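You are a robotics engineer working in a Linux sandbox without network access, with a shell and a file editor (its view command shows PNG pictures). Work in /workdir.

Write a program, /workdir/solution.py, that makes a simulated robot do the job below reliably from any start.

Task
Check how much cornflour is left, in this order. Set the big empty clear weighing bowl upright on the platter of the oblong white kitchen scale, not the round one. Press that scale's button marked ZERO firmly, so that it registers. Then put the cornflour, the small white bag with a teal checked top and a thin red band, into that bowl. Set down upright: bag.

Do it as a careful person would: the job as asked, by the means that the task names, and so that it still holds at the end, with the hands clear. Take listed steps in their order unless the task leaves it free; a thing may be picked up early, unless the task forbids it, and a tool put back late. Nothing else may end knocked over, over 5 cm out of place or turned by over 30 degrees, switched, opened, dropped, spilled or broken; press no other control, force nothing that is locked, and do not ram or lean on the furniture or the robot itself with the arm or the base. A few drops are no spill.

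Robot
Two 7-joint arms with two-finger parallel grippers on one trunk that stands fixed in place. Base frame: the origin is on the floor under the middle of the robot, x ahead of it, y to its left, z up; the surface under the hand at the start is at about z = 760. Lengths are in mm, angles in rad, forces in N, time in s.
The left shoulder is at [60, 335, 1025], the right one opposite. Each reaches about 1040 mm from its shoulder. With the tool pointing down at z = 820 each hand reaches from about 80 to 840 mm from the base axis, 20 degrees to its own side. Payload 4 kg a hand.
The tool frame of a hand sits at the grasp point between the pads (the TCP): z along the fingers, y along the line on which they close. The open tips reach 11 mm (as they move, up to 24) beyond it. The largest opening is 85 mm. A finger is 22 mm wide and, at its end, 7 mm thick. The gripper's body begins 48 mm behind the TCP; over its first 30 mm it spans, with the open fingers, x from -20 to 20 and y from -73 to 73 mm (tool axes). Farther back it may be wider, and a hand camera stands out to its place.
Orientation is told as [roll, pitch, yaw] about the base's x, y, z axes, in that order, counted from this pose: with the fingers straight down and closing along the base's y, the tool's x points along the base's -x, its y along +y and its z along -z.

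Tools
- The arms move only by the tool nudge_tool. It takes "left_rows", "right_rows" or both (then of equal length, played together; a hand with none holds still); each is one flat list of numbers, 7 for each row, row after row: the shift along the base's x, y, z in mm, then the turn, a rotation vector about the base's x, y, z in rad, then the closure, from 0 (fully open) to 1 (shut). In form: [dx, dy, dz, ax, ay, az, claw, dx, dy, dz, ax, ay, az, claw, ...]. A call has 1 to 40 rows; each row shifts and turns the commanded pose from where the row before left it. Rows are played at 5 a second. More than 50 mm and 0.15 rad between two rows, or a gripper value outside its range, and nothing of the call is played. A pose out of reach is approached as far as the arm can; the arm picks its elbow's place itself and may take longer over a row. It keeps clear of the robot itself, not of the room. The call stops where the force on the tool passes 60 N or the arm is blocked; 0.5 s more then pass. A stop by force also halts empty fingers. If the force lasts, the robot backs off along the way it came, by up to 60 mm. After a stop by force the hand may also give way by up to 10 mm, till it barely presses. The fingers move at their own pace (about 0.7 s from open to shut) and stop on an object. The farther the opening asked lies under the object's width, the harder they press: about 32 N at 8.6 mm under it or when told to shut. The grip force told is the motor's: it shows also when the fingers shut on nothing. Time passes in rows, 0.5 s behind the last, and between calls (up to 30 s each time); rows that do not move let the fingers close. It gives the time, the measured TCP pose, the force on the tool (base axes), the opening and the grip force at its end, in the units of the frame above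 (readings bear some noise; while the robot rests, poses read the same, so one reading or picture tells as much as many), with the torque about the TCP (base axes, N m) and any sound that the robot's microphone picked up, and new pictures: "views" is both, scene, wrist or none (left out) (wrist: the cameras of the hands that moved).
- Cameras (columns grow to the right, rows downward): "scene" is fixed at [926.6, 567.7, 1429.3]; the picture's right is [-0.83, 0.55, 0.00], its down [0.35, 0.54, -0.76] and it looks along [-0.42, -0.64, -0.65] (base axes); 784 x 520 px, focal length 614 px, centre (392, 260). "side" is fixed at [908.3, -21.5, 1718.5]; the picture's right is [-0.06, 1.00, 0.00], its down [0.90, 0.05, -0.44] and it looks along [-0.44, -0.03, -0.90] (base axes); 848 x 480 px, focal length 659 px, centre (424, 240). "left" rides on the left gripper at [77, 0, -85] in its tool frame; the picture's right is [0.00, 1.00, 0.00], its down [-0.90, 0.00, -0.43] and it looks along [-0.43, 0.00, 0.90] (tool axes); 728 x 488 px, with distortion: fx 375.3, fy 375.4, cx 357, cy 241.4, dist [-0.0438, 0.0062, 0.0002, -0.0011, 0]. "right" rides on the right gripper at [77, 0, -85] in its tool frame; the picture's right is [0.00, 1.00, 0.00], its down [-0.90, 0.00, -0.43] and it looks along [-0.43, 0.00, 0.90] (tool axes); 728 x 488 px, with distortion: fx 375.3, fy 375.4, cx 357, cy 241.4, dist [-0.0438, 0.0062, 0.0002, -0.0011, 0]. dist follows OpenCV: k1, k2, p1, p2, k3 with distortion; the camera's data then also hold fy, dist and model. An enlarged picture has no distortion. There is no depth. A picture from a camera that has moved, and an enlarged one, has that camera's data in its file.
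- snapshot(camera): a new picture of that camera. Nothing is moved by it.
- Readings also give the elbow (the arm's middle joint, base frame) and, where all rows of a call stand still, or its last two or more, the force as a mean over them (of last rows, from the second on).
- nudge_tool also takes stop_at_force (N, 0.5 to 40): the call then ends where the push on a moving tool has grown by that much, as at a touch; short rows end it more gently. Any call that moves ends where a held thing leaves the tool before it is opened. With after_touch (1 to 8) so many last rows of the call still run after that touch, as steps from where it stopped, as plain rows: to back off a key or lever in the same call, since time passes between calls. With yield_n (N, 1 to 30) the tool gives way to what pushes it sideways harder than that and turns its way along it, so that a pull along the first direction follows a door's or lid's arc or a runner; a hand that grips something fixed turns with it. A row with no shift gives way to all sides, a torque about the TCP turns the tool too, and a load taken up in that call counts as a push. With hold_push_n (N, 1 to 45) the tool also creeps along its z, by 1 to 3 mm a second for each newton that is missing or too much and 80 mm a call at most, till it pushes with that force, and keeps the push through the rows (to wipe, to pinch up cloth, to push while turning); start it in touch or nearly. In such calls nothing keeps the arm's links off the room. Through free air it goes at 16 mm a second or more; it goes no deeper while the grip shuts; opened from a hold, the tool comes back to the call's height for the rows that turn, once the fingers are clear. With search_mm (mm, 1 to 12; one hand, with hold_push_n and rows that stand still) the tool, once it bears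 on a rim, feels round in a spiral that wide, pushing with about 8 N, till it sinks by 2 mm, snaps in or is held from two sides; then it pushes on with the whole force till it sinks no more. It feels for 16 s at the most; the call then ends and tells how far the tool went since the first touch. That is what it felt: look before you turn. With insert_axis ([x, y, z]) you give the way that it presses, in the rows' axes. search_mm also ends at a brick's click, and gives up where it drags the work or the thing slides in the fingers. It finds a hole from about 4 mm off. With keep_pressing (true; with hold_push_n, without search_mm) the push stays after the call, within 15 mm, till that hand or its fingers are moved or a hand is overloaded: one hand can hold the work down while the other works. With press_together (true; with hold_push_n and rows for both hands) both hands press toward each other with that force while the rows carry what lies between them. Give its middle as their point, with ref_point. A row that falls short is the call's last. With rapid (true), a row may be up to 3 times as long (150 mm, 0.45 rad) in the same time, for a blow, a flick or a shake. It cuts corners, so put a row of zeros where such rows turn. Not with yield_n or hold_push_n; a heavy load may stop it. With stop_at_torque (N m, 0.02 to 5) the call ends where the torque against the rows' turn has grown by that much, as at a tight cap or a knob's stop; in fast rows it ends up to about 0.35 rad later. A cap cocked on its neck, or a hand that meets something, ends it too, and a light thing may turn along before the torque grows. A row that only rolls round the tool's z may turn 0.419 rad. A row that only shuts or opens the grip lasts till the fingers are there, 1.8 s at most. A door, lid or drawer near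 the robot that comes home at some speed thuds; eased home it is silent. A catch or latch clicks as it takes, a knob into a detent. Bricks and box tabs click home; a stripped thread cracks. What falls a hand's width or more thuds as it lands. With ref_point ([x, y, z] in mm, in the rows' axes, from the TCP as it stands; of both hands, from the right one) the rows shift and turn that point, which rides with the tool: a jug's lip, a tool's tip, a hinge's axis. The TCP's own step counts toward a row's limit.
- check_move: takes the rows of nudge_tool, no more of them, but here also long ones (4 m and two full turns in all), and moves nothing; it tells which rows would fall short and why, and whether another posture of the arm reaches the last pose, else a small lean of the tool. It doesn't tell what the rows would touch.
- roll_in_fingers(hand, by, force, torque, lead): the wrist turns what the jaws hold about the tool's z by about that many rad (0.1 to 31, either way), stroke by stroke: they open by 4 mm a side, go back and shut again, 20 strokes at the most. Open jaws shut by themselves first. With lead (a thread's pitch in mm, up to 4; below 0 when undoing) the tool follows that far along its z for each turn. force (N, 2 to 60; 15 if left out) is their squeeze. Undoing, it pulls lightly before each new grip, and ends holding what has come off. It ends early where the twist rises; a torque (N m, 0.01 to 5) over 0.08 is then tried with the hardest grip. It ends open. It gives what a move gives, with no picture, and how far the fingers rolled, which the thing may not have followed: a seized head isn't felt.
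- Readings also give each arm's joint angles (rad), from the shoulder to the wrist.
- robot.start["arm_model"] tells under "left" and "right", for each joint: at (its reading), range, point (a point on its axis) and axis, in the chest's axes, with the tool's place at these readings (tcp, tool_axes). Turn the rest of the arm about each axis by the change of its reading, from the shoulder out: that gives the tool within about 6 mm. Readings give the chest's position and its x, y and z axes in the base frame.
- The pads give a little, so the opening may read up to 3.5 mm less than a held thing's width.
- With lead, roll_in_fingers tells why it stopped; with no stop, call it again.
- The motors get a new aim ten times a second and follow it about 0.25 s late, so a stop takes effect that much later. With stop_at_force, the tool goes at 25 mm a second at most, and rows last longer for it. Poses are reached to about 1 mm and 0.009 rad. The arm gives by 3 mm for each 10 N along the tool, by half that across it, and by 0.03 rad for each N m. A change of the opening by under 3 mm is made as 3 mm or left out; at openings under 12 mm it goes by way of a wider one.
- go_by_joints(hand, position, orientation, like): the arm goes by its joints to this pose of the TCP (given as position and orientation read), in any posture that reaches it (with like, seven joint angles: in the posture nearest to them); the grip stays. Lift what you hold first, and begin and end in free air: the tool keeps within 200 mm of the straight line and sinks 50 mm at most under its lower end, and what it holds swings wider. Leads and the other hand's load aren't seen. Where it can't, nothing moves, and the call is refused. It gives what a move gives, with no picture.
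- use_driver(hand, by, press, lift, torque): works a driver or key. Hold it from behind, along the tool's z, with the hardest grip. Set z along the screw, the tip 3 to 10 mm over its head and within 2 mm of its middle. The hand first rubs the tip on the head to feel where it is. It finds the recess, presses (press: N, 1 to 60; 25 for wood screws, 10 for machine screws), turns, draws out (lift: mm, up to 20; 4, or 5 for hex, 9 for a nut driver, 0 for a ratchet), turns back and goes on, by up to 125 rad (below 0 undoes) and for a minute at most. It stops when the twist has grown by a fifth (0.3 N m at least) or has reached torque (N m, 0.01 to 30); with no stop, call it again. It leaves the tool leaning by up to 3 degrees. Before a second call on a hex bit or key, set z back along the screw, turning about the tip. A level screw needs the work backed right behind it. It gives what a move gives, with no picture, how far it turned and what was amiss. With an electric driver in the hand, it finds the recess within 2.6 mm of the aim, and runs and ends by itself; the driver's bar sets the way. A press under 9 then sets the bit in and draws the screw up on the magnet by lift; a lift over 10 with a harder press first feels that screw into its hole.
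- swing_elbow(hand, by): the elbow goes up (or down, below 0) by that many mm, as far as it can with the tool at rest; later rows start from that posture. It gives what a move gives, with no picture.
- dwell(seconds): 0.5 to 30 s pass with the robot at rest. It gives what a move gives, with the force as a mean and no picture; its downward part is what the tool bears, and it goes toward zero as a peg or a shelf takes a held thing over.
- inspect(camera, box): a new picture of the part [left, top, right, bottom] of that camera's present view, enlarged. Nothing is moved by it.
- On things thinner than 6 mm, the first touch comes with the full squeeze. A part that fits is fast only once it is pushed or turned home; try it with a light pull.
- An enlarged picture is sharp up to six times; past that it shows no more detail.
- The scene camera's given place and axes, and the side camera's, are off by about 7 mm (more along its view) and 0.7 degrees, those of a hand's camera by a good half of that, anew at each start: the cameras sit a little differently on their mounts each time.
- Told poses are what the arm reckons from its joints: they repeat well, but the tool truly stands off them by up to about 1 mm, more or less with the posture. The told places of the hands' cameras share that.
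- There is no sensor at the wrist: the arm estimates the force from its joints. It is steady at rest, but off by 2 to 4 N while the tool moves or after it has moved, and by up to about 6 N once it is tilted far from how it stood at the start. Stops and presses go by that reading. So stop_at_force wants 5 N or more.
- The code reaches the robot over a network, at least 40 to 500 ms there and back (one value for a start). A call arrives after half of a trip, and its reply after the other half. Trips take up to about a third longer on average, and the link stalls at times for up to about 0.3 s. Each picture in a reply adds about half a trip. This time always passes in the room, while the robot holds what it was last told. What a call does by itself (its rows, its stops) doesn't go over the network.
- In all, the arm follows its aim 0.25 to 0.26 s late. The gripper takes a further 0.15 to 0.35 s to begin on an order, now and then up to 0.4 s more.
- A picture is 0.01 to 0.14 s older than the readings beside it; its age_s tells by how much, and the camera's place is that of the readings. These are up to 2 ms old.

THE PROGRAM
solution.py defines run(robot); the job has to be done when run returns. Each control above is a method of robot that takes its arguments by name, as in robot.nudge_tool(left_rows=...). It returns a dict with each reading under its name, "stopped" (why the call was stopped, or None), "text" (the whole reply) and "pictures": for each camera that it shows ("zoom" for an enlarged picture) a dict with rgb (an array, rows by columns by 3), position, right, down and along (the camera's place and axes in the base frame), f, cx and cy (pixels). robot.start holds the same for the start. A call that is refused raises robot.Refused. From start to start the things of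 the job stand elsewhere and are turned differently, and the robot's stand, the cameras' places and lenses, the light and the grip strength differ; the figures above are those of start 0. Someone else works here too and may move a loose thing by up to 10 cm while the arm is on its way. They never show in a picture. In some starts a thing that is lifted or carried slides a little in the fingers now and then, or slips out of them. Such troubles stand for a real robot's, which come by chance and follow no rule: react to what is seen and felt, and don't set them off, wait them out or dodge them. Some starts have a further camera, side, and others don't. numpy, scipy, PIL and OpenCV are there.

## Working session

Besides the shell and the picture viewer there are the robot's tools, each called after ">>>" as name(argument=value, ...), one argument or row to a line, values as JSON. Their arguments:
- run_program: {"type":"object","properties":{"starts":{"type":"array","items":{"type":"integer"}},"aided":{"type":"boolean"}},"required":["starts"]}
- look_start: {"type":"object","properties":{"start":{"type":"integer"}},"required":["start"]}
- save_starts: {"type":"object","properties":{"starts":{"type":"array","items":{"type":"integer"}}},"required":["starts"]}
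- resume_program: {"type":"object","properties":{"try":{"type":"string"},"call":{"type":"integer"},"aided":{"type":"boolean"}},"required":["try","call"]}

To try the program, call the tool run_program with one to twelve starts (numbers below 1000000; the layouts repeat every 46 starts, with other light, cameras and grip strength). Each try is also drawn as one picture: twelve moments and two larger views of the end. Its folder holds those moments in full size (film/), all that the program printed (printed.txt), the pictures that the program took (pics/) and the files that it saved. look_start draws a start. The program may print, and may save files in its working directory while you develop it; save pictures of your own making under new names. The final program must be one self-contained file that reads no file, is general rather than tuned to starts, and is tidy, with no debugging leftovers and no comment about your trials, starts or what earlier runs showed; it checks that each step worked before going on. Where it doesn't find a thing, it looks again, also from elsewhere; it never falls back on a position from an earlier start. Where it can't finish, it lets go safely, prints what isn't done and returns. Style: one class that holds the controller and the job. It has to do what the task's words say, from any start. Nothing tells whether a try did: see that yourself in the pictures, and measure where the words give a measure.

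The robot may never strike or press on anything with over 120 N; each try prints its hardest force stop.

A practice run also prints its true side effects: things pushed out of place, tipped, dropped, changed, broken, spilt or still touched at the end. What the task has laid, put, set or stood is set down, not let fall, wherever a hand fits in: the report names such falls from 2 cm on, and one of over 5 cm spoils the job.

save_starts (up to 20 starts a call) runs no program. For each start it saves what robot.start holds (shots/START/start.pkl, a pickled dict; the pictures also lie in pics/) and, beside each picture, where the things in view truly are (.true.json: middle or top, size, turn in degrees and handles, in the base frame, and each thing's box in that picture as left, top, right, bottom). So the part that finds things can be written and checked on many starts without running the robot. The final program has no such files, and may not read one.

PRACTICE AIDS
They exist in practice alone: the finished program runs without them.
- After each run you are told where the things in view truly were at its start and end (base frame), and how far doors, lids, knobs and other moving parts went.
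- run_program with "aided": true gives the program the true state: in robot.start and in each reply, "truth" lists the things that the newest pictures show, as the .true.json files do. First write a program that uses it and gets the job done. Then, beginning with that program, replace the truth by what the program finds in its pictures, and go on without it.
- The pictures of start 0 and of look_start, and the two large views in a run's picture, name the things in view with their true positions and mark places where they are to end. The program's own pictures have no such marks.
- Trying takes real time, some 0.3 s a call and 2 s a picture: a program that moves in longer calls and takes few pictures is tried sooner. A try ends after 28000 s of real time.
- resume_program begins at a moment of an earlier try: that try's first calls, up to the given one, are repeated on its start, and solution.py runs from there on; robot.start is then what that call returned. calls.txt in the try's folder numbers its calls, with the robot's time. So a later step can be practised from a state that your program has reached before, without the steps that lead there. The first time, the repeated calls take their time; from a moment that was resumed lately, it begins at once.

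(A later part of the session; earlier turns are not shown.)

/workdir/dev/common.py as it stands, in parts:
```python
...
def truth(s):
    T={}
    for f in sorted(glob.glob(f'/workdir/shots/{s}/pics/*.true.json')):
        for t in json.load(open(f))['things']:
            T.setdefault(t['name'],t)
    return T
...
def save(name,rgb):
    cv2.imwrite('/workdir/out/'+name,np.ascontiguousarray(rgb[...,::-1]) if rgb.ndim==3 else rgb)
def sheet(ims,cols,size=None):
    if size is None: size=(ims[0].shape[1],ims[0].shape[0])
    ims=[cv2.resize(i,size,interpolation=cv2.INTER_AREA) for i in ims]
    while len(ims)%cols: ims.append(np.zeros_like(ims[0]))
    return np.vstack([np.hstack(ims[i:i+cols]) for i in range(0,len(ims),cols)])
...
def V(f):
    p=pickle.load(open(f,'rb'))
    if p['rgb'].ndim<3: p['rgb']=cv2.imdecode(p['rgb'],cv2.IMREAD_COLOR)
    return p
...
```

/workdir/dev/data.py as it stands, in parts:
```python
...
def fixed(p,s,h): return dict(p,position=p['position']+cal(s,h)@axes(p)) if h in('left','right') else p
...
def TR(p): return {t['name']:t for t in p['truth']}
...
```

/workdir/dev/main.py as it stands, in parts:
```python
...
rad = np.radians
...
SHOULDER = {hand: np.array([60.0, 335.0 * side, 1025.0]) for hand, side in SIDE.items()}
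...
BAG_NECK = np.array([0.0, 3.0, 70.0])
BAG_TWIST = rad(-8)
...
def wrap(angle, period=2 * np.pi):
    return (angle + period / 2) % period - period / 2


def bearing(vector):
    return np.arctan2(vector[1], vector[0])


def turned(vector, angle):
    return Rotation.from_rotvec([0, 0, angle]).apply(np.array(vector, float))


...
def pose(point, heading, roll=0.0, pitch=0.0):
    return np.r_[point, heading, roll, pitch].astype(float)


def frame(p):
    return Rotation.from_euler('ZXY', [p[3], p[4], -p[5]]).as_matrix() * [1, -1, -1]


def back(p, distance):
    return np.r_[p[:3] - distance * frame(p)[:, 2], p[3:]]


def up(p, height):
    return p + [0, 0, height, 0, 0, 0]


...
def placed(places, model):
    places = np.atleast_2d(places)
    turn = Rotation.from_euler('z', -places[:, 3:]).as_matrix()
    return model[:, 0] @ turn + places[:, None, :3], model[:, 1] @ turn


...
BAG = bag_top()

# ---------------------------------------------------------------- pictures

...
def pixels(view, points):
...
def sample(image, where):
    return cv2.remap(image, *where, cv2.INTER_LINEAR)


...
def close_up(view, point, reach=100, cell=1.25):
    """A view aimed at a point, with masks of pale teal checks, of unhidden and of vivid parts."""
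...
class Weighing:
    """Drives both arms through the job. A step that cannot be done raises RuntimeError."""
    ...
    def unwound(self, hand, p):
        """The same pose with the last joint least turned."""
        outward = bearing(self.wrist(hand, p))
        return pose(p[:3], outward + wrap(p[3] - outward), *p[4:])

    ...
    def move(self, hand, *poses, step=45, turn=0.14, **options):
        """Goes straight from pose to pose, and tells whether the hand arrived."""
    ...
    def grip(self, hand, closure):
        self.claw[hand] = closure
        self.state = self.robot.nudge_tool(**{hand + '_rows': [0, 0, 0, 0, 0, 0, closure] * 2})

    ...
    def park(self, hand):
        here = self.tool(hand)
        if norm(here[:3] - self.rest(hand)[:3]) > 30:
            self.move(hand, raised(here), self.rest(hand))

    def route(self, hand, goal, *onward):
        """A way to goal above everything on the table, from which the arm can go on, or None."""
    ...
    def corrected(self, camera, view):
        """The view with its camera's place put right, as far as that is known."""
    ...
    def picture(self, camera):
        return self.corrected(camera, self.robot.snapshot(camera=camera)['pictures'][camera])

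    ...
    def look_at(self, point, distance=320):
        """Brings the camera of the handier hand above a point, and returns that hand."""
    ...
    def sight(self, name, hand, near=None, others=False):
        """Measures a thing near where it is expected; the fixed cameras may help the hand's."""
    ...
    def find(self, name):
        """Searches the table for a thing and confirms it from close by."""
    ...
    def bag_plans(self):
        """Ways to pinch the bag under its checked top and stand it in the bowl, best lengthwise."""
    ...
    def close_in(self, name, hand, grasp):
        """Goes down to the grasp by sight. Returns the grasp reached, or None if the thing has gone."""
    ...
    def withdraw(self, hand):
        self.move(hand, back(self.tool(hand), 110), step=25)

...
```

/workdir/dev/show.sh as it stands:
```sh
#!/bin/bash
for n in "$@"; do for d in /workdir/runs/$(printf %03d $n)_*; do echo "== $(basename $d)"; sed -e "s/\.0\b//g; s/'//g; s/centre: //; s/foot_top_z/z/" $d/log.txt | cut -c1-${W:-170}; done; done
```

```bash
cd /workdir/dev; python - <<'E'
from data import *
ims=[]
for f in sorted(glob.glob('/workdir/runs/009_start30/v*.pkl')):
    v=V(f);T=TR(v) if v.get('truth') else {}
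    t=T.get('cornflour bag')
    if t and t['centre'][2]<800:
        print(os.path.basename(f),{k:x for k,x in t.items() if k not in('name',)})
        import main as m
        at=np.array(t['centre'],float);sh=m.close_up(v,at,110,0.55);marks=np.arange(-110+.275,110,.55)
        ims.append(m.sample(v['rgb'],m.pixels(v,at+marks[:,None]*sh['right']+marks[:,None,None]*sh['down'])))
print(truth(30)['cornflour bag'])
save('a.png',sheet(ims[:8],4,(360,360)))
E
```

```text
v14_bag_lift.pkl {'centre': [972.0, 381.0, 786.0], 'corners': [[988.0, 324.0, 789.0], [1049.0, 415.0, 786.0], [928.0, 428.0, 763.0], [894.0, 352.0, 789.0]], 'top_z': 809.0}
v15_bag_lost.pkl {'centre': [972.0, 381.0, 786.0], 'corners': [[988.0, 324.0, 789.0], [1049.0, 415.0, 787.0], [928.0, 428.0, 763.0], [894.0, 352.0, 789.0]], 'top_z': 809.0}
v16_bag_lost.pkl {'centre': [972.0, 381.0, 786.0], 'corners': [[988.0, 324.0, 789.0], [1049.0, 415.0, 787.0], [928.0, 428.0, 763.0], [894.0, 352.0, 789.0]], 'top_z': 809.0}
v17_bag_lost2.pkl {'centre': [972.0, 381.0, 786.0], 'corners': [[988.0, 324.0, 789.0], [1049.0, 415.0, 787.0], [928.0, 428.0, 763.0], [894.0, 352.0, 789.0]], 'top_z': 809.0}
v18_bag_hover.pkl {'centre': [972.0, 381.0, 786.0], 'corners': [[988.0, 324.0, 789.0], [1049.0, 415.0, 787.0], [928.0, 428.0, 763.0], [894.0, 352.0, 789.0]], 'top_z': 809.0}
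v19_bag_near.pkl {'centre': [972.0, 381.0, 786.0], 'corners': [[988.0, 324.0, 789.0], [1049.0, 415.0, 787.0], [928.0, 428.0, 763.0], [894.0, 352.0, 789.0]], 'top_z': 809.0}
v20_bag_at.pkl {'centre': [972.0, 381.0, 786.0], 'corners': [[988.0, 324.0, 789.0], [1049.0, 415.0, 787.0], [928.0, 428.0, 763.0], [894.0, 352.0, 789.0]], 'top_z': 809.0}
v21_bag_lift.pkl {'centre': [972.0, 381.0, 786.0], 'corners': [[988.0, 324.0, 789.0], [1049.0, 415.0, 787.0], [928.0, 428.0, 763.0], [894.0, 352.0, 789.0]], 'top_z': 809.0}
v22_bag_over.pkl {'centre': [972.0, 381.0, 786.0], 'corners': [[988.0, 324.0, 789.0], [1049.0, 415.0, 787.0], [928.0, 428.0, 763.0], [894.0, 352.0, 789.0]], 'top_z': 809.0}
v23_bag_overs.pkl {'centre': [972.0, 381.0, 786.0], 'corners': [[988.0, 324.0, 789.0], [1049.0, 415.0, 787.0], [928.0, 428.0, 763.0], [894.0, 352.0, 789.0]], 'top_z': 809.0}
v24_bag_set.pkl {'centre': [972.0, 381.0, 786.0], 'corners': [[988.0, 324.0, 789.0], [1049.0, 415.0, 787.0], [928.0, 428.0, 763.0], [894.0, 352.0, 789.0]], 'top_z': 809.0}
v25_bag_sets.pkl {'centre': [972.0, 381.0, 786.0], 'corners': [[988.0, 324.0, 789.0], [1049.0, 415.0, 787.0], [928.0, 428.0, 763.0], [894.0, 352.0, 789.0]], 'top_z': 809.0}
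{'name': 'cornflour bag', 'centre': [905.0, 419.0, 822.0], 'size': [100.0, 55.0, 124.0], 'yaw': -84.0, 'tilt': 0, 'foot_top_z': [760.0, 884.0], 'box': [432, 412, 508, 494]}
```

View /workdir/out/a.png

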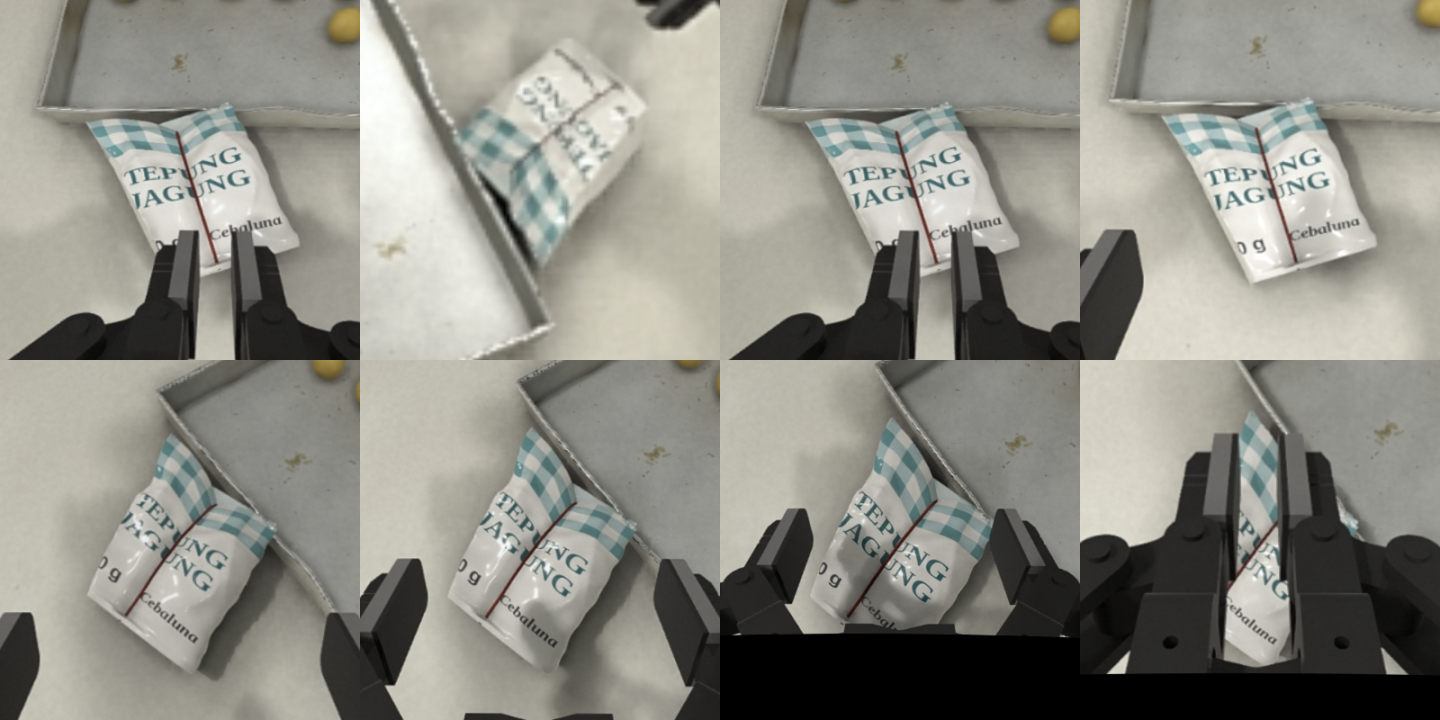

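```bash
cd /workdir; cat > dev/x1.py <<'E'

# ======== experiment ========
def _true(w,name='cornflour bag'):
    for c in w.fixed[::-1]+['left']:
        t=[t for t in w.robot.snapshot(camera=c).get('truth') or [] if t['name']==name]
        if t:
            print('TRUE',{k:v for k,v in t[0].items() if k not in('box','size','name')});return t[0]
def run(robot):
    w=Weighing(robot)
    w.at['scale']=np.array([722,-282,760,rad(126)]);w.at['bowl']=np.array([722,-282,800,rad(60)])
    w.find('bag')
    for h in (15,40,80,130,130):
        plans=[(c,hand,g) for c,hand,g,_,_ in w.bag_plans() if hand=='left'] or None
        bag=w.at['bag'];hand='left'
        g=w.unwound(hand,pose(bag[:3]+turned(BAG_NECK,bag[3])+[0,0,10],bag[3]+BAG_TWIST,0,rad(15)))
        if abs(g[3])>1.6:g=w.unwound(hand,g+[0,0,0,np.pi,0,0])
        w.claw[hand]=0;w.move(hand,*w.route(hand,back(g,110)));g=w.close_in('bag',hand,g)
        if g is None:w.withdraw(hand);w.find('bag');continue
        w.grip(hand,.87);w.move(hand,up(g,h),step=20)
        w.grip(hand,0.3);print(h,w.state.get('heard'));w.withdraw(hand)
        t=_true(w)
        if t['centre'][2]<810:break
        w.sight('bag',hand)
    c=np.array(t['centre'],float)
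    for k in range(2):
        hand=w.look_at(c+[0,0,20],320-70*k);w.picture(hand)
    w.park('left');[w.picture(c) for c in w.fixed]
E
cat dev/main.py dev/dbg.py dev/x1.py > solution.py
```

```text
(no output)
```

>>> run_program(
  starts=[26,16,12],
  aided=true,
)

```text
start 26: the program crashed; ended at 96 s after 57 calls; force stops 0; side effects: cornflour tipped; cornflour was dropped, not set down; cornflour bag was let fall 26 cm into its place; picture: runs/014_start26/film.png
truly, at the start (base frame, mm): weighing bowl middle [371.0, -37.0, 793.0], turned -21.0 degrees; scale platter top [722.0, -282.0, 800.0], turned -90.0 degrees; scale zero button middle [632.0, -229.0, 787.0], slid to -0.0 (shut 0.0, open 2.0); cornflour bag middle [385.0, 297.0, 822.0], turned -32.0 degrees; scale bowl top [371.0, -37.0, 764.0], turned -21.0 degrees; scale power button middle [704.0, -177.0, 787.0], slid to -0.0 (shut 0.0, open 2.0); kitchen scale middle [704.0, -254.0, 780.0], turned -144.0 degrees; dough ball middle [614.0, 247.0, 773.0]; dough ball middle [632.0, 194.0, 773.0]; spatula middle [684.0, -72.0, 766.0], turned -3.0 degrees; dough ball middle [674.0, 197.0, 774.0]; dough ball middle [662.0, 244.0, 774.0]; dough ball middle [661.0, 295.0, 772.0]; dough piece middle [701.0, 79.0, 770.0]; dough ball middle [705.0, 248.0, 772.0]; dough ball middle [661.0, 339.0, 774.0]
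truly, at the end (base frame, mm): weighing bowl middle [371.0, -37.0, 793.0], turned -21.0 degrees; scale platter top [722.0, -282.0, 800.0], turned -90.0 degrees; scale zero button middle [632.0, -229.0, 787.0], slid to -0.0 (shut 0.0, open 2.0); cornflour bag middle [706.0, 282.0, 794.0]; scale bowl top [371.0, -37.0, 764.0], turned -21.0 degrees
truly, parts that move: scale zero button slides from 0 (shut) to 2 (open) mm: -0 at the start, -0 to -0 on the way, -0 at the end; scale power button slides from 0 (shut) to 2 (open) mm: -0 at the start, -0 to -0 on the way, -0 at the end; round scale tare button slides from 0 (shut) to 2 (open) mm: -0 at the start, -0 to -0 on the way, -0 at the end; round scale power button slides from 0 (shut) to 2 (open) mm: -0 at the start, -0 to -0 on the way, -0 at the end
15 None
TRUE {'centre': [377.0, 336.0, 942.0], 'corners': [[429.0, 310.0, 884.0], [327.0, 375.0, 999.0], [325.0, 371.0, 999.0], [423.0, 294.0, 884.0]], 'top_z': 1002.0}
Traceback (most recent call last):
  File "solution.py", line 853, in run
    if g is None:w.withdraw(hand);w.find('bag');continue
                                  ~~~~~~^^^^^^^
  File "solution.py", line 807, in g
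    try:r=f(self,*a,**k)
          ~^^^^^^^^^^^^^
  File "solution.py", line 573, in find
    raise RuntimeError(f'the {name} is nowhere to be seen')
RuntimeError: the bag is nowhere to be seen

start 16: the program ran to its end; ended at 112 s after 76 calls; force stops 0; side effects: cornflour tipped; cornflour was dropped, not set down; cornflour bag was let fall 43 cm into its place; picture: runs/014_start16/film.png
truly, at the start (base frame, mm): weighing bowl middle [423.0, -92.0, 793.0], turned -179.0 degrees; scale platter top [772.0, -332.0, 800.0], turned -90.0 degrees; scale zero button middle [682.0, -278.0, 787.0], slid to -0.0 (shut 0.0, open 2.0); cornflour bag middle [383.0, 320.0, 822.0], turned -10.0 degrees; scale bowl top [423.0, -92.0, 764.0], turned -179.0 degrees; dough ball middle [682.0, 144.0, 773.0]; dough ball middle [664.0, 198.0, 773.0]; dough ball middle [724.0, 147.0, 774.0]; dough ball middle [711.0, 195.0, 774.0]; dough piece middle [751.0, 29.0, 770.0]; dough piece middle [755.0, -30.0, 772.0]; dough ball middle [711.0, 245.0, 772.0]; dough ball middle [770.0, 151.0, 773.0]; dough ball middle [754.0, 198.0, 772.0]; work tray middle [758.0, -31.0, 774.0], turned -86.0 degrees; dough piece middle [766.0, -47.0, 773.0]
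truly, at the end (base frame, mm): weighing bowl middle [423.0, -92.0, 793.0], turned -179.0 degrees; scale platter top [772.0, -332.0, 800.0], turned -90.0 degrees; scale zero button middle [682.0, -278.0, 787.0], slid to -0.0 (shut 0.0, open 2.0); cornflour bag middle [359.0, 306.0, 780.0]; scale bowl top [423.0, -92.0, 764.0], turned -179.0 degrees
truly, parts that move: scale zero button slides from 0 (shut) to 2 (open) mm: -0 at the start, -0 to -0 on the way, -0 at the end
15 None
TRUE {'centre': [381.0, 326.0, 822.0], 'corners': [[433.0, 317.0, 761.0], [325.0, 350.0, 883.0], [325.0, 346.0, 883.0], [432.0, 299.0, 761.0]], 'top_z': 884.0}
40 None
TRUE {'centre': [386.0, 326.0, 822.0], 'corners': [[440.0, 327.0, 761.0], [327.0, 339.0, 883.0], [328.0, 335.0, 883.0], [442.0, 310.0, 761.0]], 'top_z': 884.0}
130 None
TRUE {'centre': [387.0, 353.0, 821.0], 'corners': [[445.0, 342.0, 761.0], [441.0, 359.0, 761.0], [326.0, 360.0, 881.0], [327.0, 356.0, 881.0]], 'top_z': 883.0}
130 None
TRUE {'centre': [356.0, 369.0, 1048.0], 'corners': [[418.0, 370.0, 989.0], [411.0, 387.0, 989.0], [293.0, 363.0, 1105.0], [294.0, 359.0, 1105.0]], 'top_z': 1111.0}

start 12: the program ran to its end; ended at 89 s after 78 calls; force stops 0; side effects: cornflour was dropped, not set down; cornflour bag was let fall 13 cm into its place; picture: runs/014_start12/film.png
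truly, at the start (base frame, mm): weighing bowl middle [292.0, 339.0, 793.0], turned 35.0 degrees; scale platter top [672.0, 218.0, 800.0], turned -90.0 degrees; scale zero button middle [582.0, 271.0, 787.0], slid to -0.0 (shut 0.0, open 2.0); cornflour bag middle [381.0, 768.0, 822.0], turned 133.0 degrees; scale bowl top [292.0, 339.0, 764.0], turned 35.0 degrees; dough piece middle [655.0, 520.0, 772.0]; dough piece middle [651.0, 579.0, 770.0]; dough ball middle [582.0, 694.0, 773.0]; dough piece middle [667.0, 503.0, 773.0]; work tray middle [658.0, 519.0, 774.0], turned -86.0 degrees; spatula middle [634.0, 428.0, 766.0], turned -3.0 degrees; dough piece middle [687.0, 474.0, 771.0]; dough ball middle [624.0, 697.0, 774.0]; dough piece middle [697.0, 500.0, 772.0]; dough ball middle [564.0, 747.0, 773.0]; scale power button middle [654.0, 323.0, 787.0], slid to -0.0 (shut 0.0, open 2.0)
truly, at the end (base frame, mm): weighing bowl middle [292.0, 339.0, 793.0], turned 35.0 degrees; scale platter top [672.0, 218.0, 800.0], turned -90.0 degrees; scale zero button middle [582.0, 271.0, 787.0], slid to -0.0 (shut 0.0, open 2.0); cornflour bag middle [372.0, 731.0, 821.0]; scale bowl top [292.0, 339.0, 764.0], turned 35.0 degrees; dough ball middle [582.0, 694.0, 773.0]; dough ball middle [564.0, 747.0, 773.0]; dough ball middle [624.0, 697.0, 774.0]; dough ball middle [612.0, 744.0, 774.0]; dough piece middle [651.0, 579.0, 770.0]; dough piece middle [655.0, 520.0, 772.0]; work tray middle [658.0, 519.0, 774.0], turned -86.0 degrees
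truly, parts that move: scale zero button slides from 0 (shut) to 2 (open) mm: -0 at the start, -0 to -0 on the way, -0 at the end; scale power button slides from 0 (shut) to 2 (open) mm: -0 at the start, -0 to -0 on the way, -0 at the end
15 None
TRUE {'centre': [378.0, 756.0, 822.0], 'corners': [[408.0, 705.0, 883.0], [356.0, 809.0, 761.0], [344.0, 797.0, 761.0], [405.0, 702.0, 883.0]], 'top_z': 884.0}
40 None
TRUE {'centre': [371.0, 750.0, 822.0], 'corners': [[401.0, 699.0, 883.0], [348.0, 803.0, 761.0], [336.0, 790.0, 761.0], [398.0, 696.0, 883.0]], 'top_z': 884.0}
80 None
TRUE {'centre': [373.0, 746.0, 822.0], 'corners': [[402.0, 696.0, 884.0], [350.0, 798.0, 761.0], [338.0, 785.0, 773.0], [399.0, 693.0, 884.0]], 'top_z': 884.0}
130 None
TRUE {'centre': [372.0, 742.0, 821.0], 'corners': [[404.0, 694.0, 883.0], [347.0, 793.0, 773.0], [335.0, 779.0, 773.0], [401.0, 691.0, 883.0]], 'top_z': 884.0}
130 None
TRUE {'centre': [372.0, 731.0, 821.0], 'corners': [[408.0, 686.0, 883.0], [342.0, 780.0, 773.0], [331.0, 765.0, 773.0], [405.0, 682.0, 883.0]], 'top_z': 883.0}
```

```bash
cd /workdir; bash dev/show.sh 14 | awk '/== 014_start26/,/== 014_start27/' | head -24; cd dev; python - <<'E'
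from common import *
fs=sorted(glob.glob('/workdir/runs/014_start26/v*left*.pkl'))[1:7]+sorted(glob.glob('/workdir/runs/014_start16/v*left*.pkl'))[-4:]+sorted(glob.glob('/workdir/runs/014_start16/v*s*.pkl'))[-2:]
ims=[]
for f in fs:
    im=V(f)['rgb'].copy();cv2.putText(im,f[-22:],(5,30),0,1,(255,0,0),2);ims.append(im)
save('a.png',sheet(ims,4,(364,244)))
E
```

```text
== 014_start26
     mount ([2,-1,1],0.82) 0.2s
     mount ([-3,-1,-8],0.76) 0.1s
   0 find bag
      bag scene#0 (([386,292,760,328],0.91)) 0.2s
      bag right#1 () 0.1s
      bag left#2 (([385,296,760,328],0.93)) 0.1s
      bag side#3 (([369,336,760,127],0.76)) 0.2s
  14  look_at ([385,296,810]) left
       bag left#4 (([385,298,760,327],0.91)) 0.1s
       bag left#5 (([384,299,760,327],0.90)) 0.1s
       bag left#6 (([385,298,760,328],0.89)) 0.2s
       bag left#7 (([385,297,760,328],0.87)) 0.1s
  27 grip left 0.87 w 13.7 f 14.1
  30 grip left 0.3 w 59.6 f 0
      bag left#8 (([388,357,760,353],0.52)) 0.1s
  32 sight NOT SEEN bag
       bag left#9 (([408,382,760,-2],0.45)) 0.1s
  36  sight NOT SEEN bag
  36 close_in GONE
  38 find bag
      bag scene#0 (([386,292,760,328],0.91)) 0.2s
      bag right#1 () 0.1s
      bag left#2 (([385,296,760,328],0.93)) 0.1s
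```

View /workdir/out/a.png

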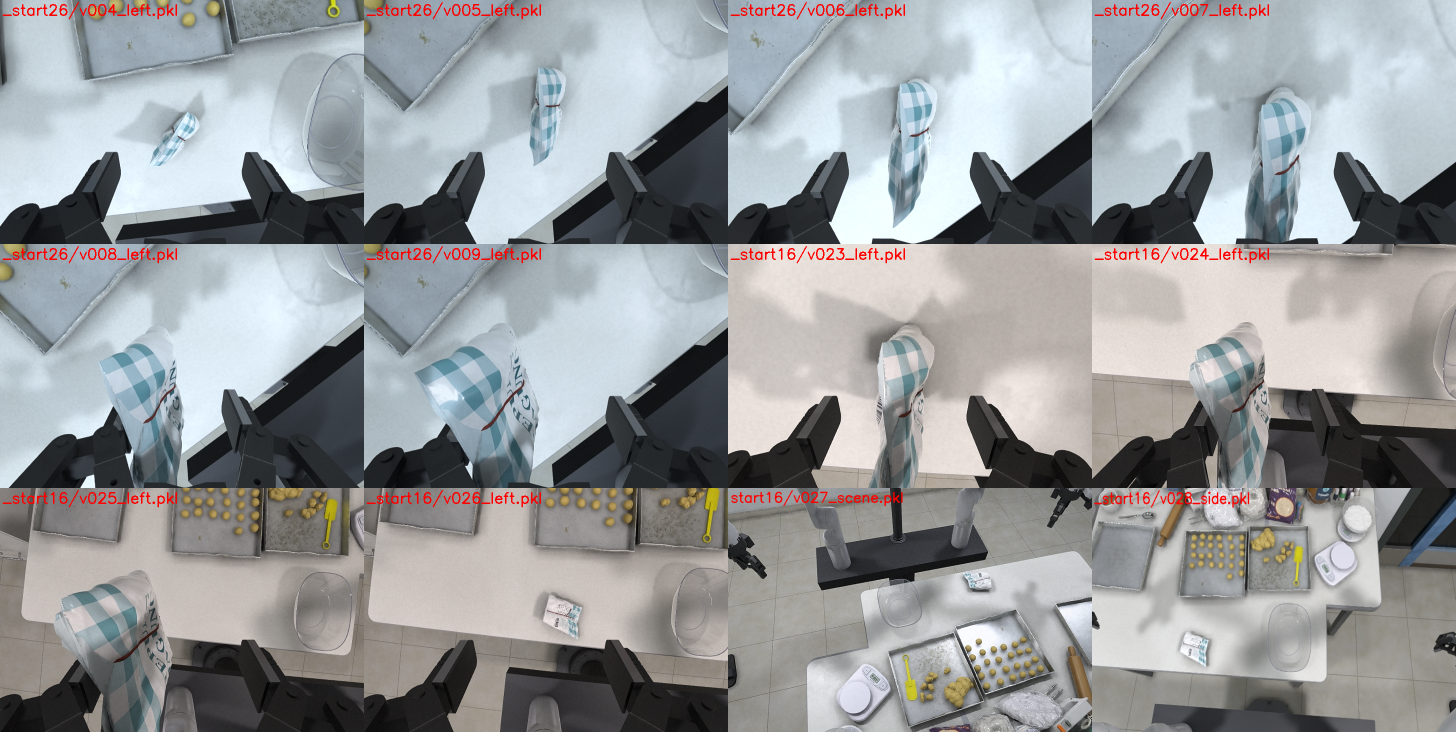

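```bash
cd /workdir; cat > dev/x2.py <<'E'

# ======== experiment ========
def _bag(w,cam='left'):
    r=w.robot.snapshot(camera=cam);t=[t for t in r.get('truth') or [] if t['name']=='cornflour bag']
    w.corrected(cam,r['pictures'][cam])
    return np.array(t[0]['centre']) if t else np.full(3,np.nan)
def run(robot):
    w=Weighing(robot);hand='left';out=open('res.txt','w',buffering=1)
    w.at['scale']=np.array([722,-282,760,rad(126)]);w.at['bowl']=np.array([722,-282,800,rad(60)])
    w.find('bag');w.first_views=None;home=w.at['bag'].copy()
    rng=np.random.default_rng(int(home[0]+home[1]))
    combos=list(itertools.product((-10,0,10),(.76,.82,.87),(0,15,42)));rng.shuffle(combos)
    for dz,c,pitch in combos:
        bag=w.at['bag'];out_dir=bearing(bag[:3]-SHOULDER[hand])
        neck=bag[:3]+turned(BAG_NECK,bag[3])+[0,0,dz]
        end=0 if abs(wrap(bag[3]-out_dir))<np.pi/2 else np.pi
        g=pose(neck,bag[3]+BAG_TWIST+end,0,rad(pitch))
        local=(placed(bag,BAG)[0][0]-neck)@frame(g);sh=max(0.0,-local[np.abs(local[:,0])<26,2].min()-39)
        g=w.unwound(hand,back(g,sh))
        way=w.route(hand,back(g,110),g)
        if not way:continue
        w.claw[hand]=0;w.move(hand,*way);g=w.close_in('bag',hand,g)
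        if g is None:w.withdraw(hand);w.find('bag');continue
        bag=w.at['bag']
        w.grip(hand,c);wd,f=w.state['left_grip_width'],w.state['left_finger_force']
        w.move(hand,up(g,25),step=20);n=_N[0];z1=_bag(w)[2]
        g2=g+np.r_[np.clip(home[:2]-bag[:2],-15,15),0,0,0,0]
        w.move(hand,up(g2,25),up(g2,-1),step=8);w.grip(hand,.1);w.move(hand,back(g2,20),step=10);z2=_bag(w)[2]
        line=f'dz {dz} c {c} pitch {pitch} end {end:.0f} sh {sh:.0f} z {g[2]-760:.0f} w {wd} f {f} rise {z1-822:.0f} after {z2-822:.0f} v{n}'
        if z2>828:
            line+=' STUCK'
            for name,act in (('open',lambda:w.grip(hand,0)),('deeper',lambda:(w.move(hand,back(g2,-8),step=5),w.move(hand,g2,step=5))),('reclose',lambda:(w.grip(hand,.6),w.grip(hand,0)))):
                w.move(hand,g2,step=8);act();w.move(hand,back(g2,20),step=10);z3=_bag(w)[2];line+=f' {name} {z3-822:.0f}'
                if z3<828:break
        print(line,file=out)
        w.withdraw(hand)
        if not w.sight('bag',hand):print('lost',_bag(w),file=out);break
E
cat dev/main.py dev/dbg.py dev/x2.py > solution.py
```

```text
(no output)
```

>>> run_program(
  starts=[26,16,12,20],
  aided=true,
)

```text
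start 26: the program ran to its end; ended at 409 s after 308 calls; force stops 0; side effects: none; picture: runs/015_start26/film.png
truly, at the start (base frame, mm): weighing bowl middle [371.0, -37.0, 793.0], turned -21.0 degrees; scale platter top [722.0, -282.0, 800.0], turned -90.0 degrees; scale zero button middle [632.0, -229.0, 787.0], slid to -0.0 (shut 0.0, open 2.0); cornflour bag middle [385.0, 297.0, 822.0], turned -32.0 degrees; scale bowl top [371.0, -37.0, 764.0], turned -21.0 degrees; scale power button middle [704.0, -177.0, 787.0], slid to -0.0 (shut 0.0, open 2.0); kitchen scale middle [704.0, -254.0, 780.0], turned -144.0 degrees; dough ball middle [614.0, 247.0, 773.0]; dough ball middle [632.0, 194.0, 773.0]; spatula middle [684.0, -72.0, 766.0], turned -3.0 degrees; dough ball middle [674.0, 197.0, 774.0]; dough ball middle [662.0, 244.0, 774.0]; dough ball middle [661.0, 295.0, 772.0]; dough piece middle [701.0, 79.0, 770.0]; dough ball middle [705.0, 248.0, 772.0]; dough ball middle [661.0, 339.0, 774.0]
truly, at the end (base frame, mm): weighing bowl middle [371.0, -37.0, 793.0], turned -21.0 degrees; scale platter top [722.0, -282.0, 800.0], turned -90.0 degrees; scale zero button middle [632.0, -229.0, 787.0], slid to -0.0 (shut 0.0, open 2.0); cornflour bag middle [379.0, 299.0, 822.0]; scale bowl top [371.0, -37.0, 764.0], turned -21.0 degrees; dough ball middle [614.0, 247.0, 773.0]; dough ball middle [632.0, 194.0, 773.0]; dough ball middle [661.0, 295.0, 772.0]; dough ball middle [661.0, 339.0, 774.0]; dough ball middle [662.0, 244.0, 774.0]; tray of dough balls middle [666.0, 325.0, 774.0], turned -87.0 degrees; dough ball middle [662.0, 390.0, 773.0]; dough ball middle [650.0, 434.0, 774.0]; dough ball middle [674.0, 197.0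, 774.0]; dough ball middle [702.0, 353.0, 773.0]; dough ball middle [707.0, 297.0, 773.0]
truly, parts that move: scale zero button slides from 0 (shut) to 2 (open) mm: -0 at the start, -0 to -0 on the way, -0 at the end; scale power button slides from 0 (shut) to 2 (open) mm: -0 at the start, -0 to -0 on the way, -0 at the end

start 16: the program ran to its end; ended at 479 s after 349 calls; force stops 0; side effects: none; picture: runs/015_start16/film.png
truly, at the start (base frame, mm): weighing bowl middle [423.0, -92.0, 793.0], turned -179.0 degrees; scale platter top [772.0, -332.0, 800.0], turned -90.0 degrees; scale zero button middle [682.0, -278.0, 787.0], slid to -0.0 (shut 0.0, open 2.0); cornflour bag middle [383.0, 320.0, 822.0], turned -10.0 degrees; scale bowl top [423.0, -92.0, 764.0], turned -179.0 degrees; dough ball middle [682.0, 144.0, 773.0]; dough ball middle [664.0, 198.0, 773.0]; dough ball middle [724.0, 147.0, 774.0]; dough ball middle [711.0, 195.0, 774.0]; dough piece middle [751.0, 29.0, 770.0]; dough piece middle [755.0, -30.0, 772.0]; dough ball middle [711.0, 245.0, 772.0]; dough ball middle [770.0, 151.0, 773.0]; dough ball middle [754.0, 198.0, 772.0]; work tray middle [758.0, -31.0, 774.0], turned -86.0 degrees; dough piece middle [766.0, -47.0, 773.0]
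truly, at the end (base frame, mm): weighing bowl middle [423.0, -92.0, 793.0], turned -179.0 degrees; scale platter top [772.0, -332.0, 800.0], turned -90.0 degrees; scale zero button middle [682.0, -278.0, 787.0], slid to -0.0 (shut 0.0, open 2.0); cornflour bag middle [374.0, 316.0, 821.0]; scale bowl top [423.0, -92.0, 764.0], turned -179.0 degrees; dough ball middle [664.0, 198.0, 773.0]; dough ball middle [700.0, 384.0, 774.0]; dough ball middle [711.0, 289.0, 774.0]; dough ball middle [712.0, 341.0, 773.0]; dough ball middle [711.0, 245.0, 772.0]; tray of dough balls middle [716.0, 276.0, 774.0], turned -87.0 degrees; dough ball middle [682.0, 144.0, 773.0]; dough ball middle [711.0, 195.0, 774.0]; dough ball middle [747.0, 344.0, 772.0]; dough ball middle [752.0, 303.0, 773.0]; dough ball middle [749.0, 383.0, 774.0]
truly, parts that move: scale zero button slides from 0 (shut) to 2 (open) mm: -0 at the start, -0 to -0 on the way, -0 at the end

start 12: the program ran to its end; ended at 228 s after 225 calls; force stops 0; side effects: none; picture: runs/015_start12/film.png
truly, at the start (base frame, mm): weighing bowl middle [292.0, 339.0, 793.0], turned 35.0 degrees; scale platter top [672.0, 218.0, 800.0], turned -90.0 degrees; scale zero button middle [582.0, 271.0, 787.0], slid to -0.0 (shut 0.0, open 2.0); cornflour bag middle [381.0, 768.0, 822.0], turned 133.0 degrees; scale bowl top [292.0, 339.0, 764.0], turned 35.0 degrees; dough piece middle [655.0, 520.0, 772.0]; dough piece middle [651.0, 579.0, 770.0]; dough ball middle [582.0, 694.0, 773.0]; dough piece middle [667.0, 503.0, 773.0]; work tray middle [658.0, 519.0, 774.0], turned -86.0 degrees; spatula middle [634.0, 428.0, 766.0], turned -3.0 degrees; dough piece middle [687.0, 474.0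, 771.0]; dough ball middle [624.0, 697.0, 774.0]; dough piece middle [697.0, 500.0, 772.0]; dough ball middle [564.0, 747.0, 773.0]; scale power button middle [654.0, 323.0, 787.0], slid to -0.0 (shut 0.0, open 2.0)
truly, at the end (base frame, mm): weighing bowl middle [292.0, 339.0, 793.0], turned 35.0 degrees; scale platter top [672.0, 218.0, 800.0], turned -90.0 degrees; scale zero button middle [582.0, 271.0, 787.0], slid to -0.0 (shut 0.0, open 2.0); cornflour bag middle [388.0, 759.0, 822.0]; scale bowl top [292.0, 339.0, 764.0], turned 35.0 degrees; dough ball middle [564.0, 747.0, 773.0]; dough ball middle [582.0, 694.0, 773.0]; dough ball middle [612.0, 744.0, 774.0]; dough ball middle [611.0, 795.0, 772.0]; dough ball middle [611.0, 839.0, 774.0]; tray of dough balls middle [616.0, 825.0, 774.0], turned -87.0 degrees; dough ball middle [624.0, 697.0, 774.0]; dough ball middle [612.0, 891.0, 773.0]; dough ball middle [655.0, 748.0, 772.0]; dough ball middle [657.0, 797.0, 773.0]; dough ball middle [600.0, 934.0, 774.0]
truly, parts that move: scale zero button slides from 0 (shut) to 2 (open) mm: -0 at the start, -0 to -0 on the way, -0 at the end; scale power button slides from 0 (shut) to 2 (open) mm: -0 at the start, -0 to -0 on the way, -0 at the end

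start 20: the program ran to its end; ended at 290 s after 303 calls; force stops 0; side effects: none; picture: runs/015_start20/film.png
truly, at the start (base frame, mm): weighing bowl middle [333.0, 328.0, 793.0], turned -9.0 degrees; scale platter top [672.0, 218.0, 800.0], turned -90.0 degrees; scale zero button middle [582.0, 271.0, 787.0], slid to -0.0 (shut 0.0, open 2.0); cornflour bag middle [322.0, 706.0, 822.0], turned -121.0 degrees; scale bowl top [333.0, 328.0, 764.0], turned -9.0 degrees; dough ball middle [582.0, 694.0, 773.0]; dough ball middle [564.0, 747.0, 773.0]; dough piece middle [651.0, 579.0, 770.0]; dough ball middle [624.0, 697.0, 774.0]; dough piece middle [655.0, 520.0, 772.0]; work tray middle [658.0, 519.0, 774.0], turned -86.0 degrees; dough piece middle [667.0, 503.0, 773.0]; dough ball middle [612.0, 744.0, 774.0]; spatula middle [634.0, 428.0, 766.0], turned -3.0 degrees; kitchen scale middle [654.0, 246.0, 780.0], turned -144.0 degrees; dough piece middle [687.0, 474.0, 771.0]
truly, at the end (base frame, mm): weighing bowl middle [333.0, 328.0, 793.0], turned -9.0 degrees; scale platter top [672.0, 218.0, 800.0], turned -90.0 degrees; scale zero button middle [582.0, 271.0, 787.0], slid to -0.0 (shut 0.0, open 2.0); cornflour bag middle [336.0, 719.0, 822.0]; scale bowl top [333.0, 328.0, 764.0], turned -9.0 degrees; dough ball middle [564.0, 747.0, 773.0]; dough ball middle [582.0, 694.0, 773.0]; dough ball middle [612.0, 744.0, 774.0]; dough ball middle [624.0, 697.0, 774.0]; dough ball middle [611.0, 795.0, 772.0]; dough ball middle [611.0, 839.0, 774.0]; tray of dough balls middle [616.0, 825.0, 774.0], turned -87.0 degrees; dough ball middle [655.0, 748.0, 772.0]; dough ball middle [612.0, 891.0, 773.0]; dough ball middle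 [657.0, 797.0, 773.0]; dough ball middle [670.0, 701.0, 773.0]
truly, parts that move: scale zero button slides from 0 (shut) to 2 (open) mm: -0 at the start, -0 to -0 on the way, -0 at the end
```

```bash
cd /workdir; for s in 26 16 12 20; do echo "== $s"; sort -k4,4 -k2,2n -k6,6n runs/015_start$s/res.txt | sed -E 's/\.0 / /g; s/pitch/p/; s/end/e/; s/rise/r/; s/after/a/; s/ v[0-9]+$//' | tr '\n' ';'; echo; done
```

```text
== 26
dz -10 c 0.76 p 0 e 0 sh 9 z 69 w 20.9 f 1.5 r 9 a -1;dz -10 c 0.76 p 15 e 0 sh 26 z 85 w 18.7 f 1.4 r 23 a 0;dz 0 c 0.76 p 15 e 0 sh 12 z 82 w 20 f 0.6 r 1 a 0;dz 10 c 0.76 p 0 e 0 sh 0 z 80 w 22 f 9.3 r 24 a 0;dz 10 c 0.76 p 15 e 0 sh 3 z 83 w 20.3 f 0.3 r 1 a 0;dz -10 c 0.82 p 0 e 0 sh 9 z 69 w 17.3 f 8.6 r 24 a 0;dz -10 c 0.82 p 15 e 0 sh 26 z 85 w 16.4 f 5.2 r 24 a 0;dz 0 c 0.82 p 0 e 0 sh 0 z 70 w 16.7 f 9.7 r 25 a 1;dz 0 c 0.82 p 15 e 0 sh 12 z 82 w 16.4 f 4.6 r 25 a 1;dz 10 c 0.82 p 0 e 0 sh 0 z 80 w 16 f 6.4 r 25 a 1;dz 10 c 0.82 p 15 e 0 sh 3 z 83 w 16 f 5.5 r 26 a 1;dz -10 c 0.87 p 0 e 0 sh 9 z 69 w 14 f 17.7 r 23 a 0;dz -10 c 0.87 p 15 e 0 sh 26 z 85 w 13.1 f 11.3 r 23 a 0;dz 0 c 0.87 p 0 e 0 sh 0 z 70 w 14 f 15.5 r 25 a 0;dz 0 c 0.87 p 15 e 0 sh 12 z 82 w 13.7 f 12.6 r 25 a 1;dz 10 c 0.87 p 0 e 0 sh 0 z 80 w 13.1 f 13.1 r 25 a 0;dz 10 c 0.87 p 15 e 0 sh 3 z 83 w 12.8 f 12.8 r 25 a 0;
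== 16
dz -10 c 0.76 p 0 e 0 sh 9 z 69 w 21.3 f 3.7 r 23 a 0;dz -10 c 0.76 p 15 e 0 sh 26 z 85 w 21.3 f 0.3 r 0 a 0;dz 0 c 0.76 p 0 e 0 sh 0 z 70 w 21.3 f 2.6 r 24 a -1;dz 0 c 0.76 p 15 e 0 sh 12 z 82 w 20.5 f 0.9 r 1 a 0;dz 10 c 0.76 p 0 e 0 sh 0 z 80 w 20.9 f 0.9 r 9 a -1;dz 10 c 0.76 p 15 e 0 sh 3 z 83 w 20.9 f 1.4 r 23 a 0;dz -10 c 0.82 p 0 e 0 sh 9 z 69 w 17.9 f 10.7 r 24 a 0;dz -10 c 0.82 p 15 e 0 sh 26 z 85 w 16.3 f 4.2 r 23 a -1;dz -10 c 0.82 p 42 e 0 sh 40 z 90 w 17.5 f 6.6 r 22 a -1;dz 0 c 0.82 p 0 e 0 sh 0 z 70 w 18.2 f 10.1 r 25 a 0;dz 0 c 0.82 p 15 e 0 sh 12 z 82 w 16.3 f 4.3 r 24 a -1;dz 10 c 0.82 p 0 e 0 sh 0 z 80 w 16.3 f 6.6 r 24 a -1;dz 10 c 0.82 p 15 e 0 sh 3 z 83 w 16.3 f 3.9 r 24 a 0;dz 10 c 0.82 p 42 e 0 sh 25 z 99 w 16.3 f 2.9 r 21 a -1;dz -10 c 0.87 p 0 e 0 sh 9 z 69 w 16 f 17.1 r 25 a 0;dz -10 c 0.87 p 15 e 0 sh 26 z 85 w 14.1 f 10.2 r 25 a 0;dz 0 c 0.87 p 0 e 0 sh 0 z 70 w 15.6 f 16.4 r 25 a -1;dz 0 c 0.87 p 15 e 0 sh 12 z 82 w 14.8 f 13.2 r 26 a 0;dz 10 c 0.87 p 0 e 0 sh 0 z 80 w 14.4 f 11.8 r 24 a -1;dz 10 c 0.87 p 15 e 0 sh 3 z 83 w 14.4 f 14.5 r 25 a 0;
== 12
dz -10 c 0.76 p 0 e 0 sh 9 z 69 w 22 f 7.7 r 24 a 0;dz -10 c 0.76 p 42 e 3 sh 20 z 75 w 20.7 f 1.6 r 1 a 0;dz 0 c 0.76 p 42 e 3 sh 12 z 79 w 21.3 f 0.3 r 0 a 0;dz 10 c 0.76 p 0 e 3 sh 0 z 80 w 21.3 f 3.2 r 21 a 0;dz -10 c 0.82 p 15 e 3 sh 7 z 67 w 18.1 f 11.9 r 24 a 0;dz -10 c 0.82 p 42 e 3 sh 20 z 75 w 17.3 f 8 r 24 a 0;dz 0 c 0.82 p 15 e 0 sh 12 z 82 w 17.7 f 10 r 25 a 0;dz 0 c 0.82 p 42 e 3 sh 12 z 79 w 17.3 f 9.2 r 24 a 0;dz 10 c 0.82 p 15 e 0 sh 3 z 83 w 17.3 f 11.6 r 23 a 0;dz -10 c 0.87 p 15 e 3 sh 7 z 67 w 16 f 21.5 r 22 a 0;dz 0 c 0.87 p 0 e 3 sh 0 z 70 w 14.8 f 16.9 r 25 a 0;dz 0 c 0.87 p 42 e 3 sh 12 z 79 w 13.7 f 14.7 r 26 a 0;lost [388. 759. 822.];
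== 20
dz -10 c 0.76 p 0 e 3 sh 9 z 69 w 20.7 f 3.3 r 24 a 0;dz 0 c 0.76 p 15 e 3 sh 0 z 70 w 20.7 f 3.1 r 20 a 0;dz 10 c 0.76 p 0 e 3 sh 0 z 80 w 19.9 f 1.1 r 0 a 0;dz 10 c 0.76 p 15 e 3 sh 0 z 80 w 21.3 f 2.1 r 23 a 0;dz 10 c 0.76 p 42 e 3 sh 5 z 83 w 20.4 f 0.3 r 1 a 0;dz -10 c 0.82 p 0 e 3 sh 9 z 69 w 17.9 f 10.6 r 24 a 0;dz -10 c 0.82 p 15 e 3 sh 7 z 67 w 17.9 f 14.7 r 24 a 0;dz 0 c 0.82 p 0 e 3 sh 0 z 70 w 17.9 f 10.6 r 24 a 0;dz 0 c 0.82 p 15 e 3 sh 0 z 70 w 18.5 f 14.9 r 23 a 0;dz 10 c 0.82 p 0 e 3 sh 0 z 80 w 17.1 f 5.8 r 24 a 0;dz 10 c 0.82 p 15 e 3 sh 0 z 80 w 17.1 f 6.6 r 24 a 0;dz -10 c 0.87 p 0 e 3 sh 9 z 69 w 14.8 f 17.3 r 26 a 0;dz -10 c 0.87 p 15 e 3 sh 7 z 67 w 15.7 f 19.2 r 25 a 0;dz -10 c 0.87 p 42 e 3 sh 20 z 75 w 14.3 f 13.3 r 26 a 1;dz 0 c 0.87 p 0 e 3 sh 0 z 70 w 14.8 f 17.8 r 25 a 0;dz 0 c 0.87 p 15 e 3 sh 0 z 70 w 14.8 f 16.4 r 23 a 0;dz 0 c 0.87 p 42 e 3 sh 12 z 79 w 13.7 f 13.6 r 25 a 1;dz 10 c 0.87 p 15 e 3 sh 0 z 80 w 14 f 13.3 r 24 a 0;lost [336. 719. 822.];
```

```bash
cd /workdir; tail -n 3 runs/015_start12/log.txt runs/015_start20/log.txt; tail -qn 2 runs/015_start12/res.txt runs/015_start20/res.txt; python - <<'E'
s=open('/workdir/dev/x2.py').read()
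s=s.replace("combos=list(itertools.product((-10,0,10),(.76,.82,.87),(0,15,42)));rng.shuffle(combos)\n    for dz,c,pitch in combos:",
"combos=list(itertools.product((10,),(.87,),(15,),(33,39,43,48),(0,1)))*3;rng.shuffle(combos)\n    for dz,c,pitch,lim,air in combos:")
s=s.replace("sh=max(0.0,-local[np.abs(local[:,0])<26,2].min()-39)","sh=-local[np.abs(local[:,0])<26,2].min()-lim")
s=s.replace("end=0 if abs(wrap(bag[3]-out_dir))<np.pi/2 else np.pi","end=0")
s=s.replace("up(g2,-1),step=8);w.grip(hand,.1)","up(g2,15 if air else -1),step=8);w.grip(hand,.3 if air else .1);g2=up(g2,0)")
s=s.replace("f'dz {dz} c {c} pitch {pitch} end {end:.0f} sh","f'lim {lim} air {air} sh")
s=s.replace("if not w.sight('bag',hand):print('lost',_bag(w),file=out);break","if not w.sight('bag',hand):\n            t=_bag(w);print('lost',t,file=out)\n            if abs(t[2]-822)>4:break\n            w.find('bag')")
open('/workdir/dev/x3.py','w').write(s)
E
cat dev/main.py dev/dbg.py dev/x3.py > solution.py
```

```text
==> runs/015_start12/log.txt <==
 225 grip left 0.1 w 76.8 f 0.1
      bag left#88 (([388,759,760,163],0.66),([388,759,760,163],0.66)) 0.2s
 228 sight NOT SEEN bag

==> runs/015_start20/log.txt <==
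 288 move SHORT left [0,-2,-6,0,0,0] None
      bag left#112 (([332,719,760,285],0.63),([333,719,760,286],0.63)) 0.2s
 289 sight NOT SEEN bag
dz 0 c 0.87 pitch 0 end 3 sh 0 z 70 w 14.8 f 16.9 rise 25 after 0 v86
lost [388. 759. 822.]
dz 10 c 0.76 pitch 0 end 3 sh 0 z 80 w 19.9 f 1.1 rise 0 after 0 v110
lost [336. 719. 822.]
```

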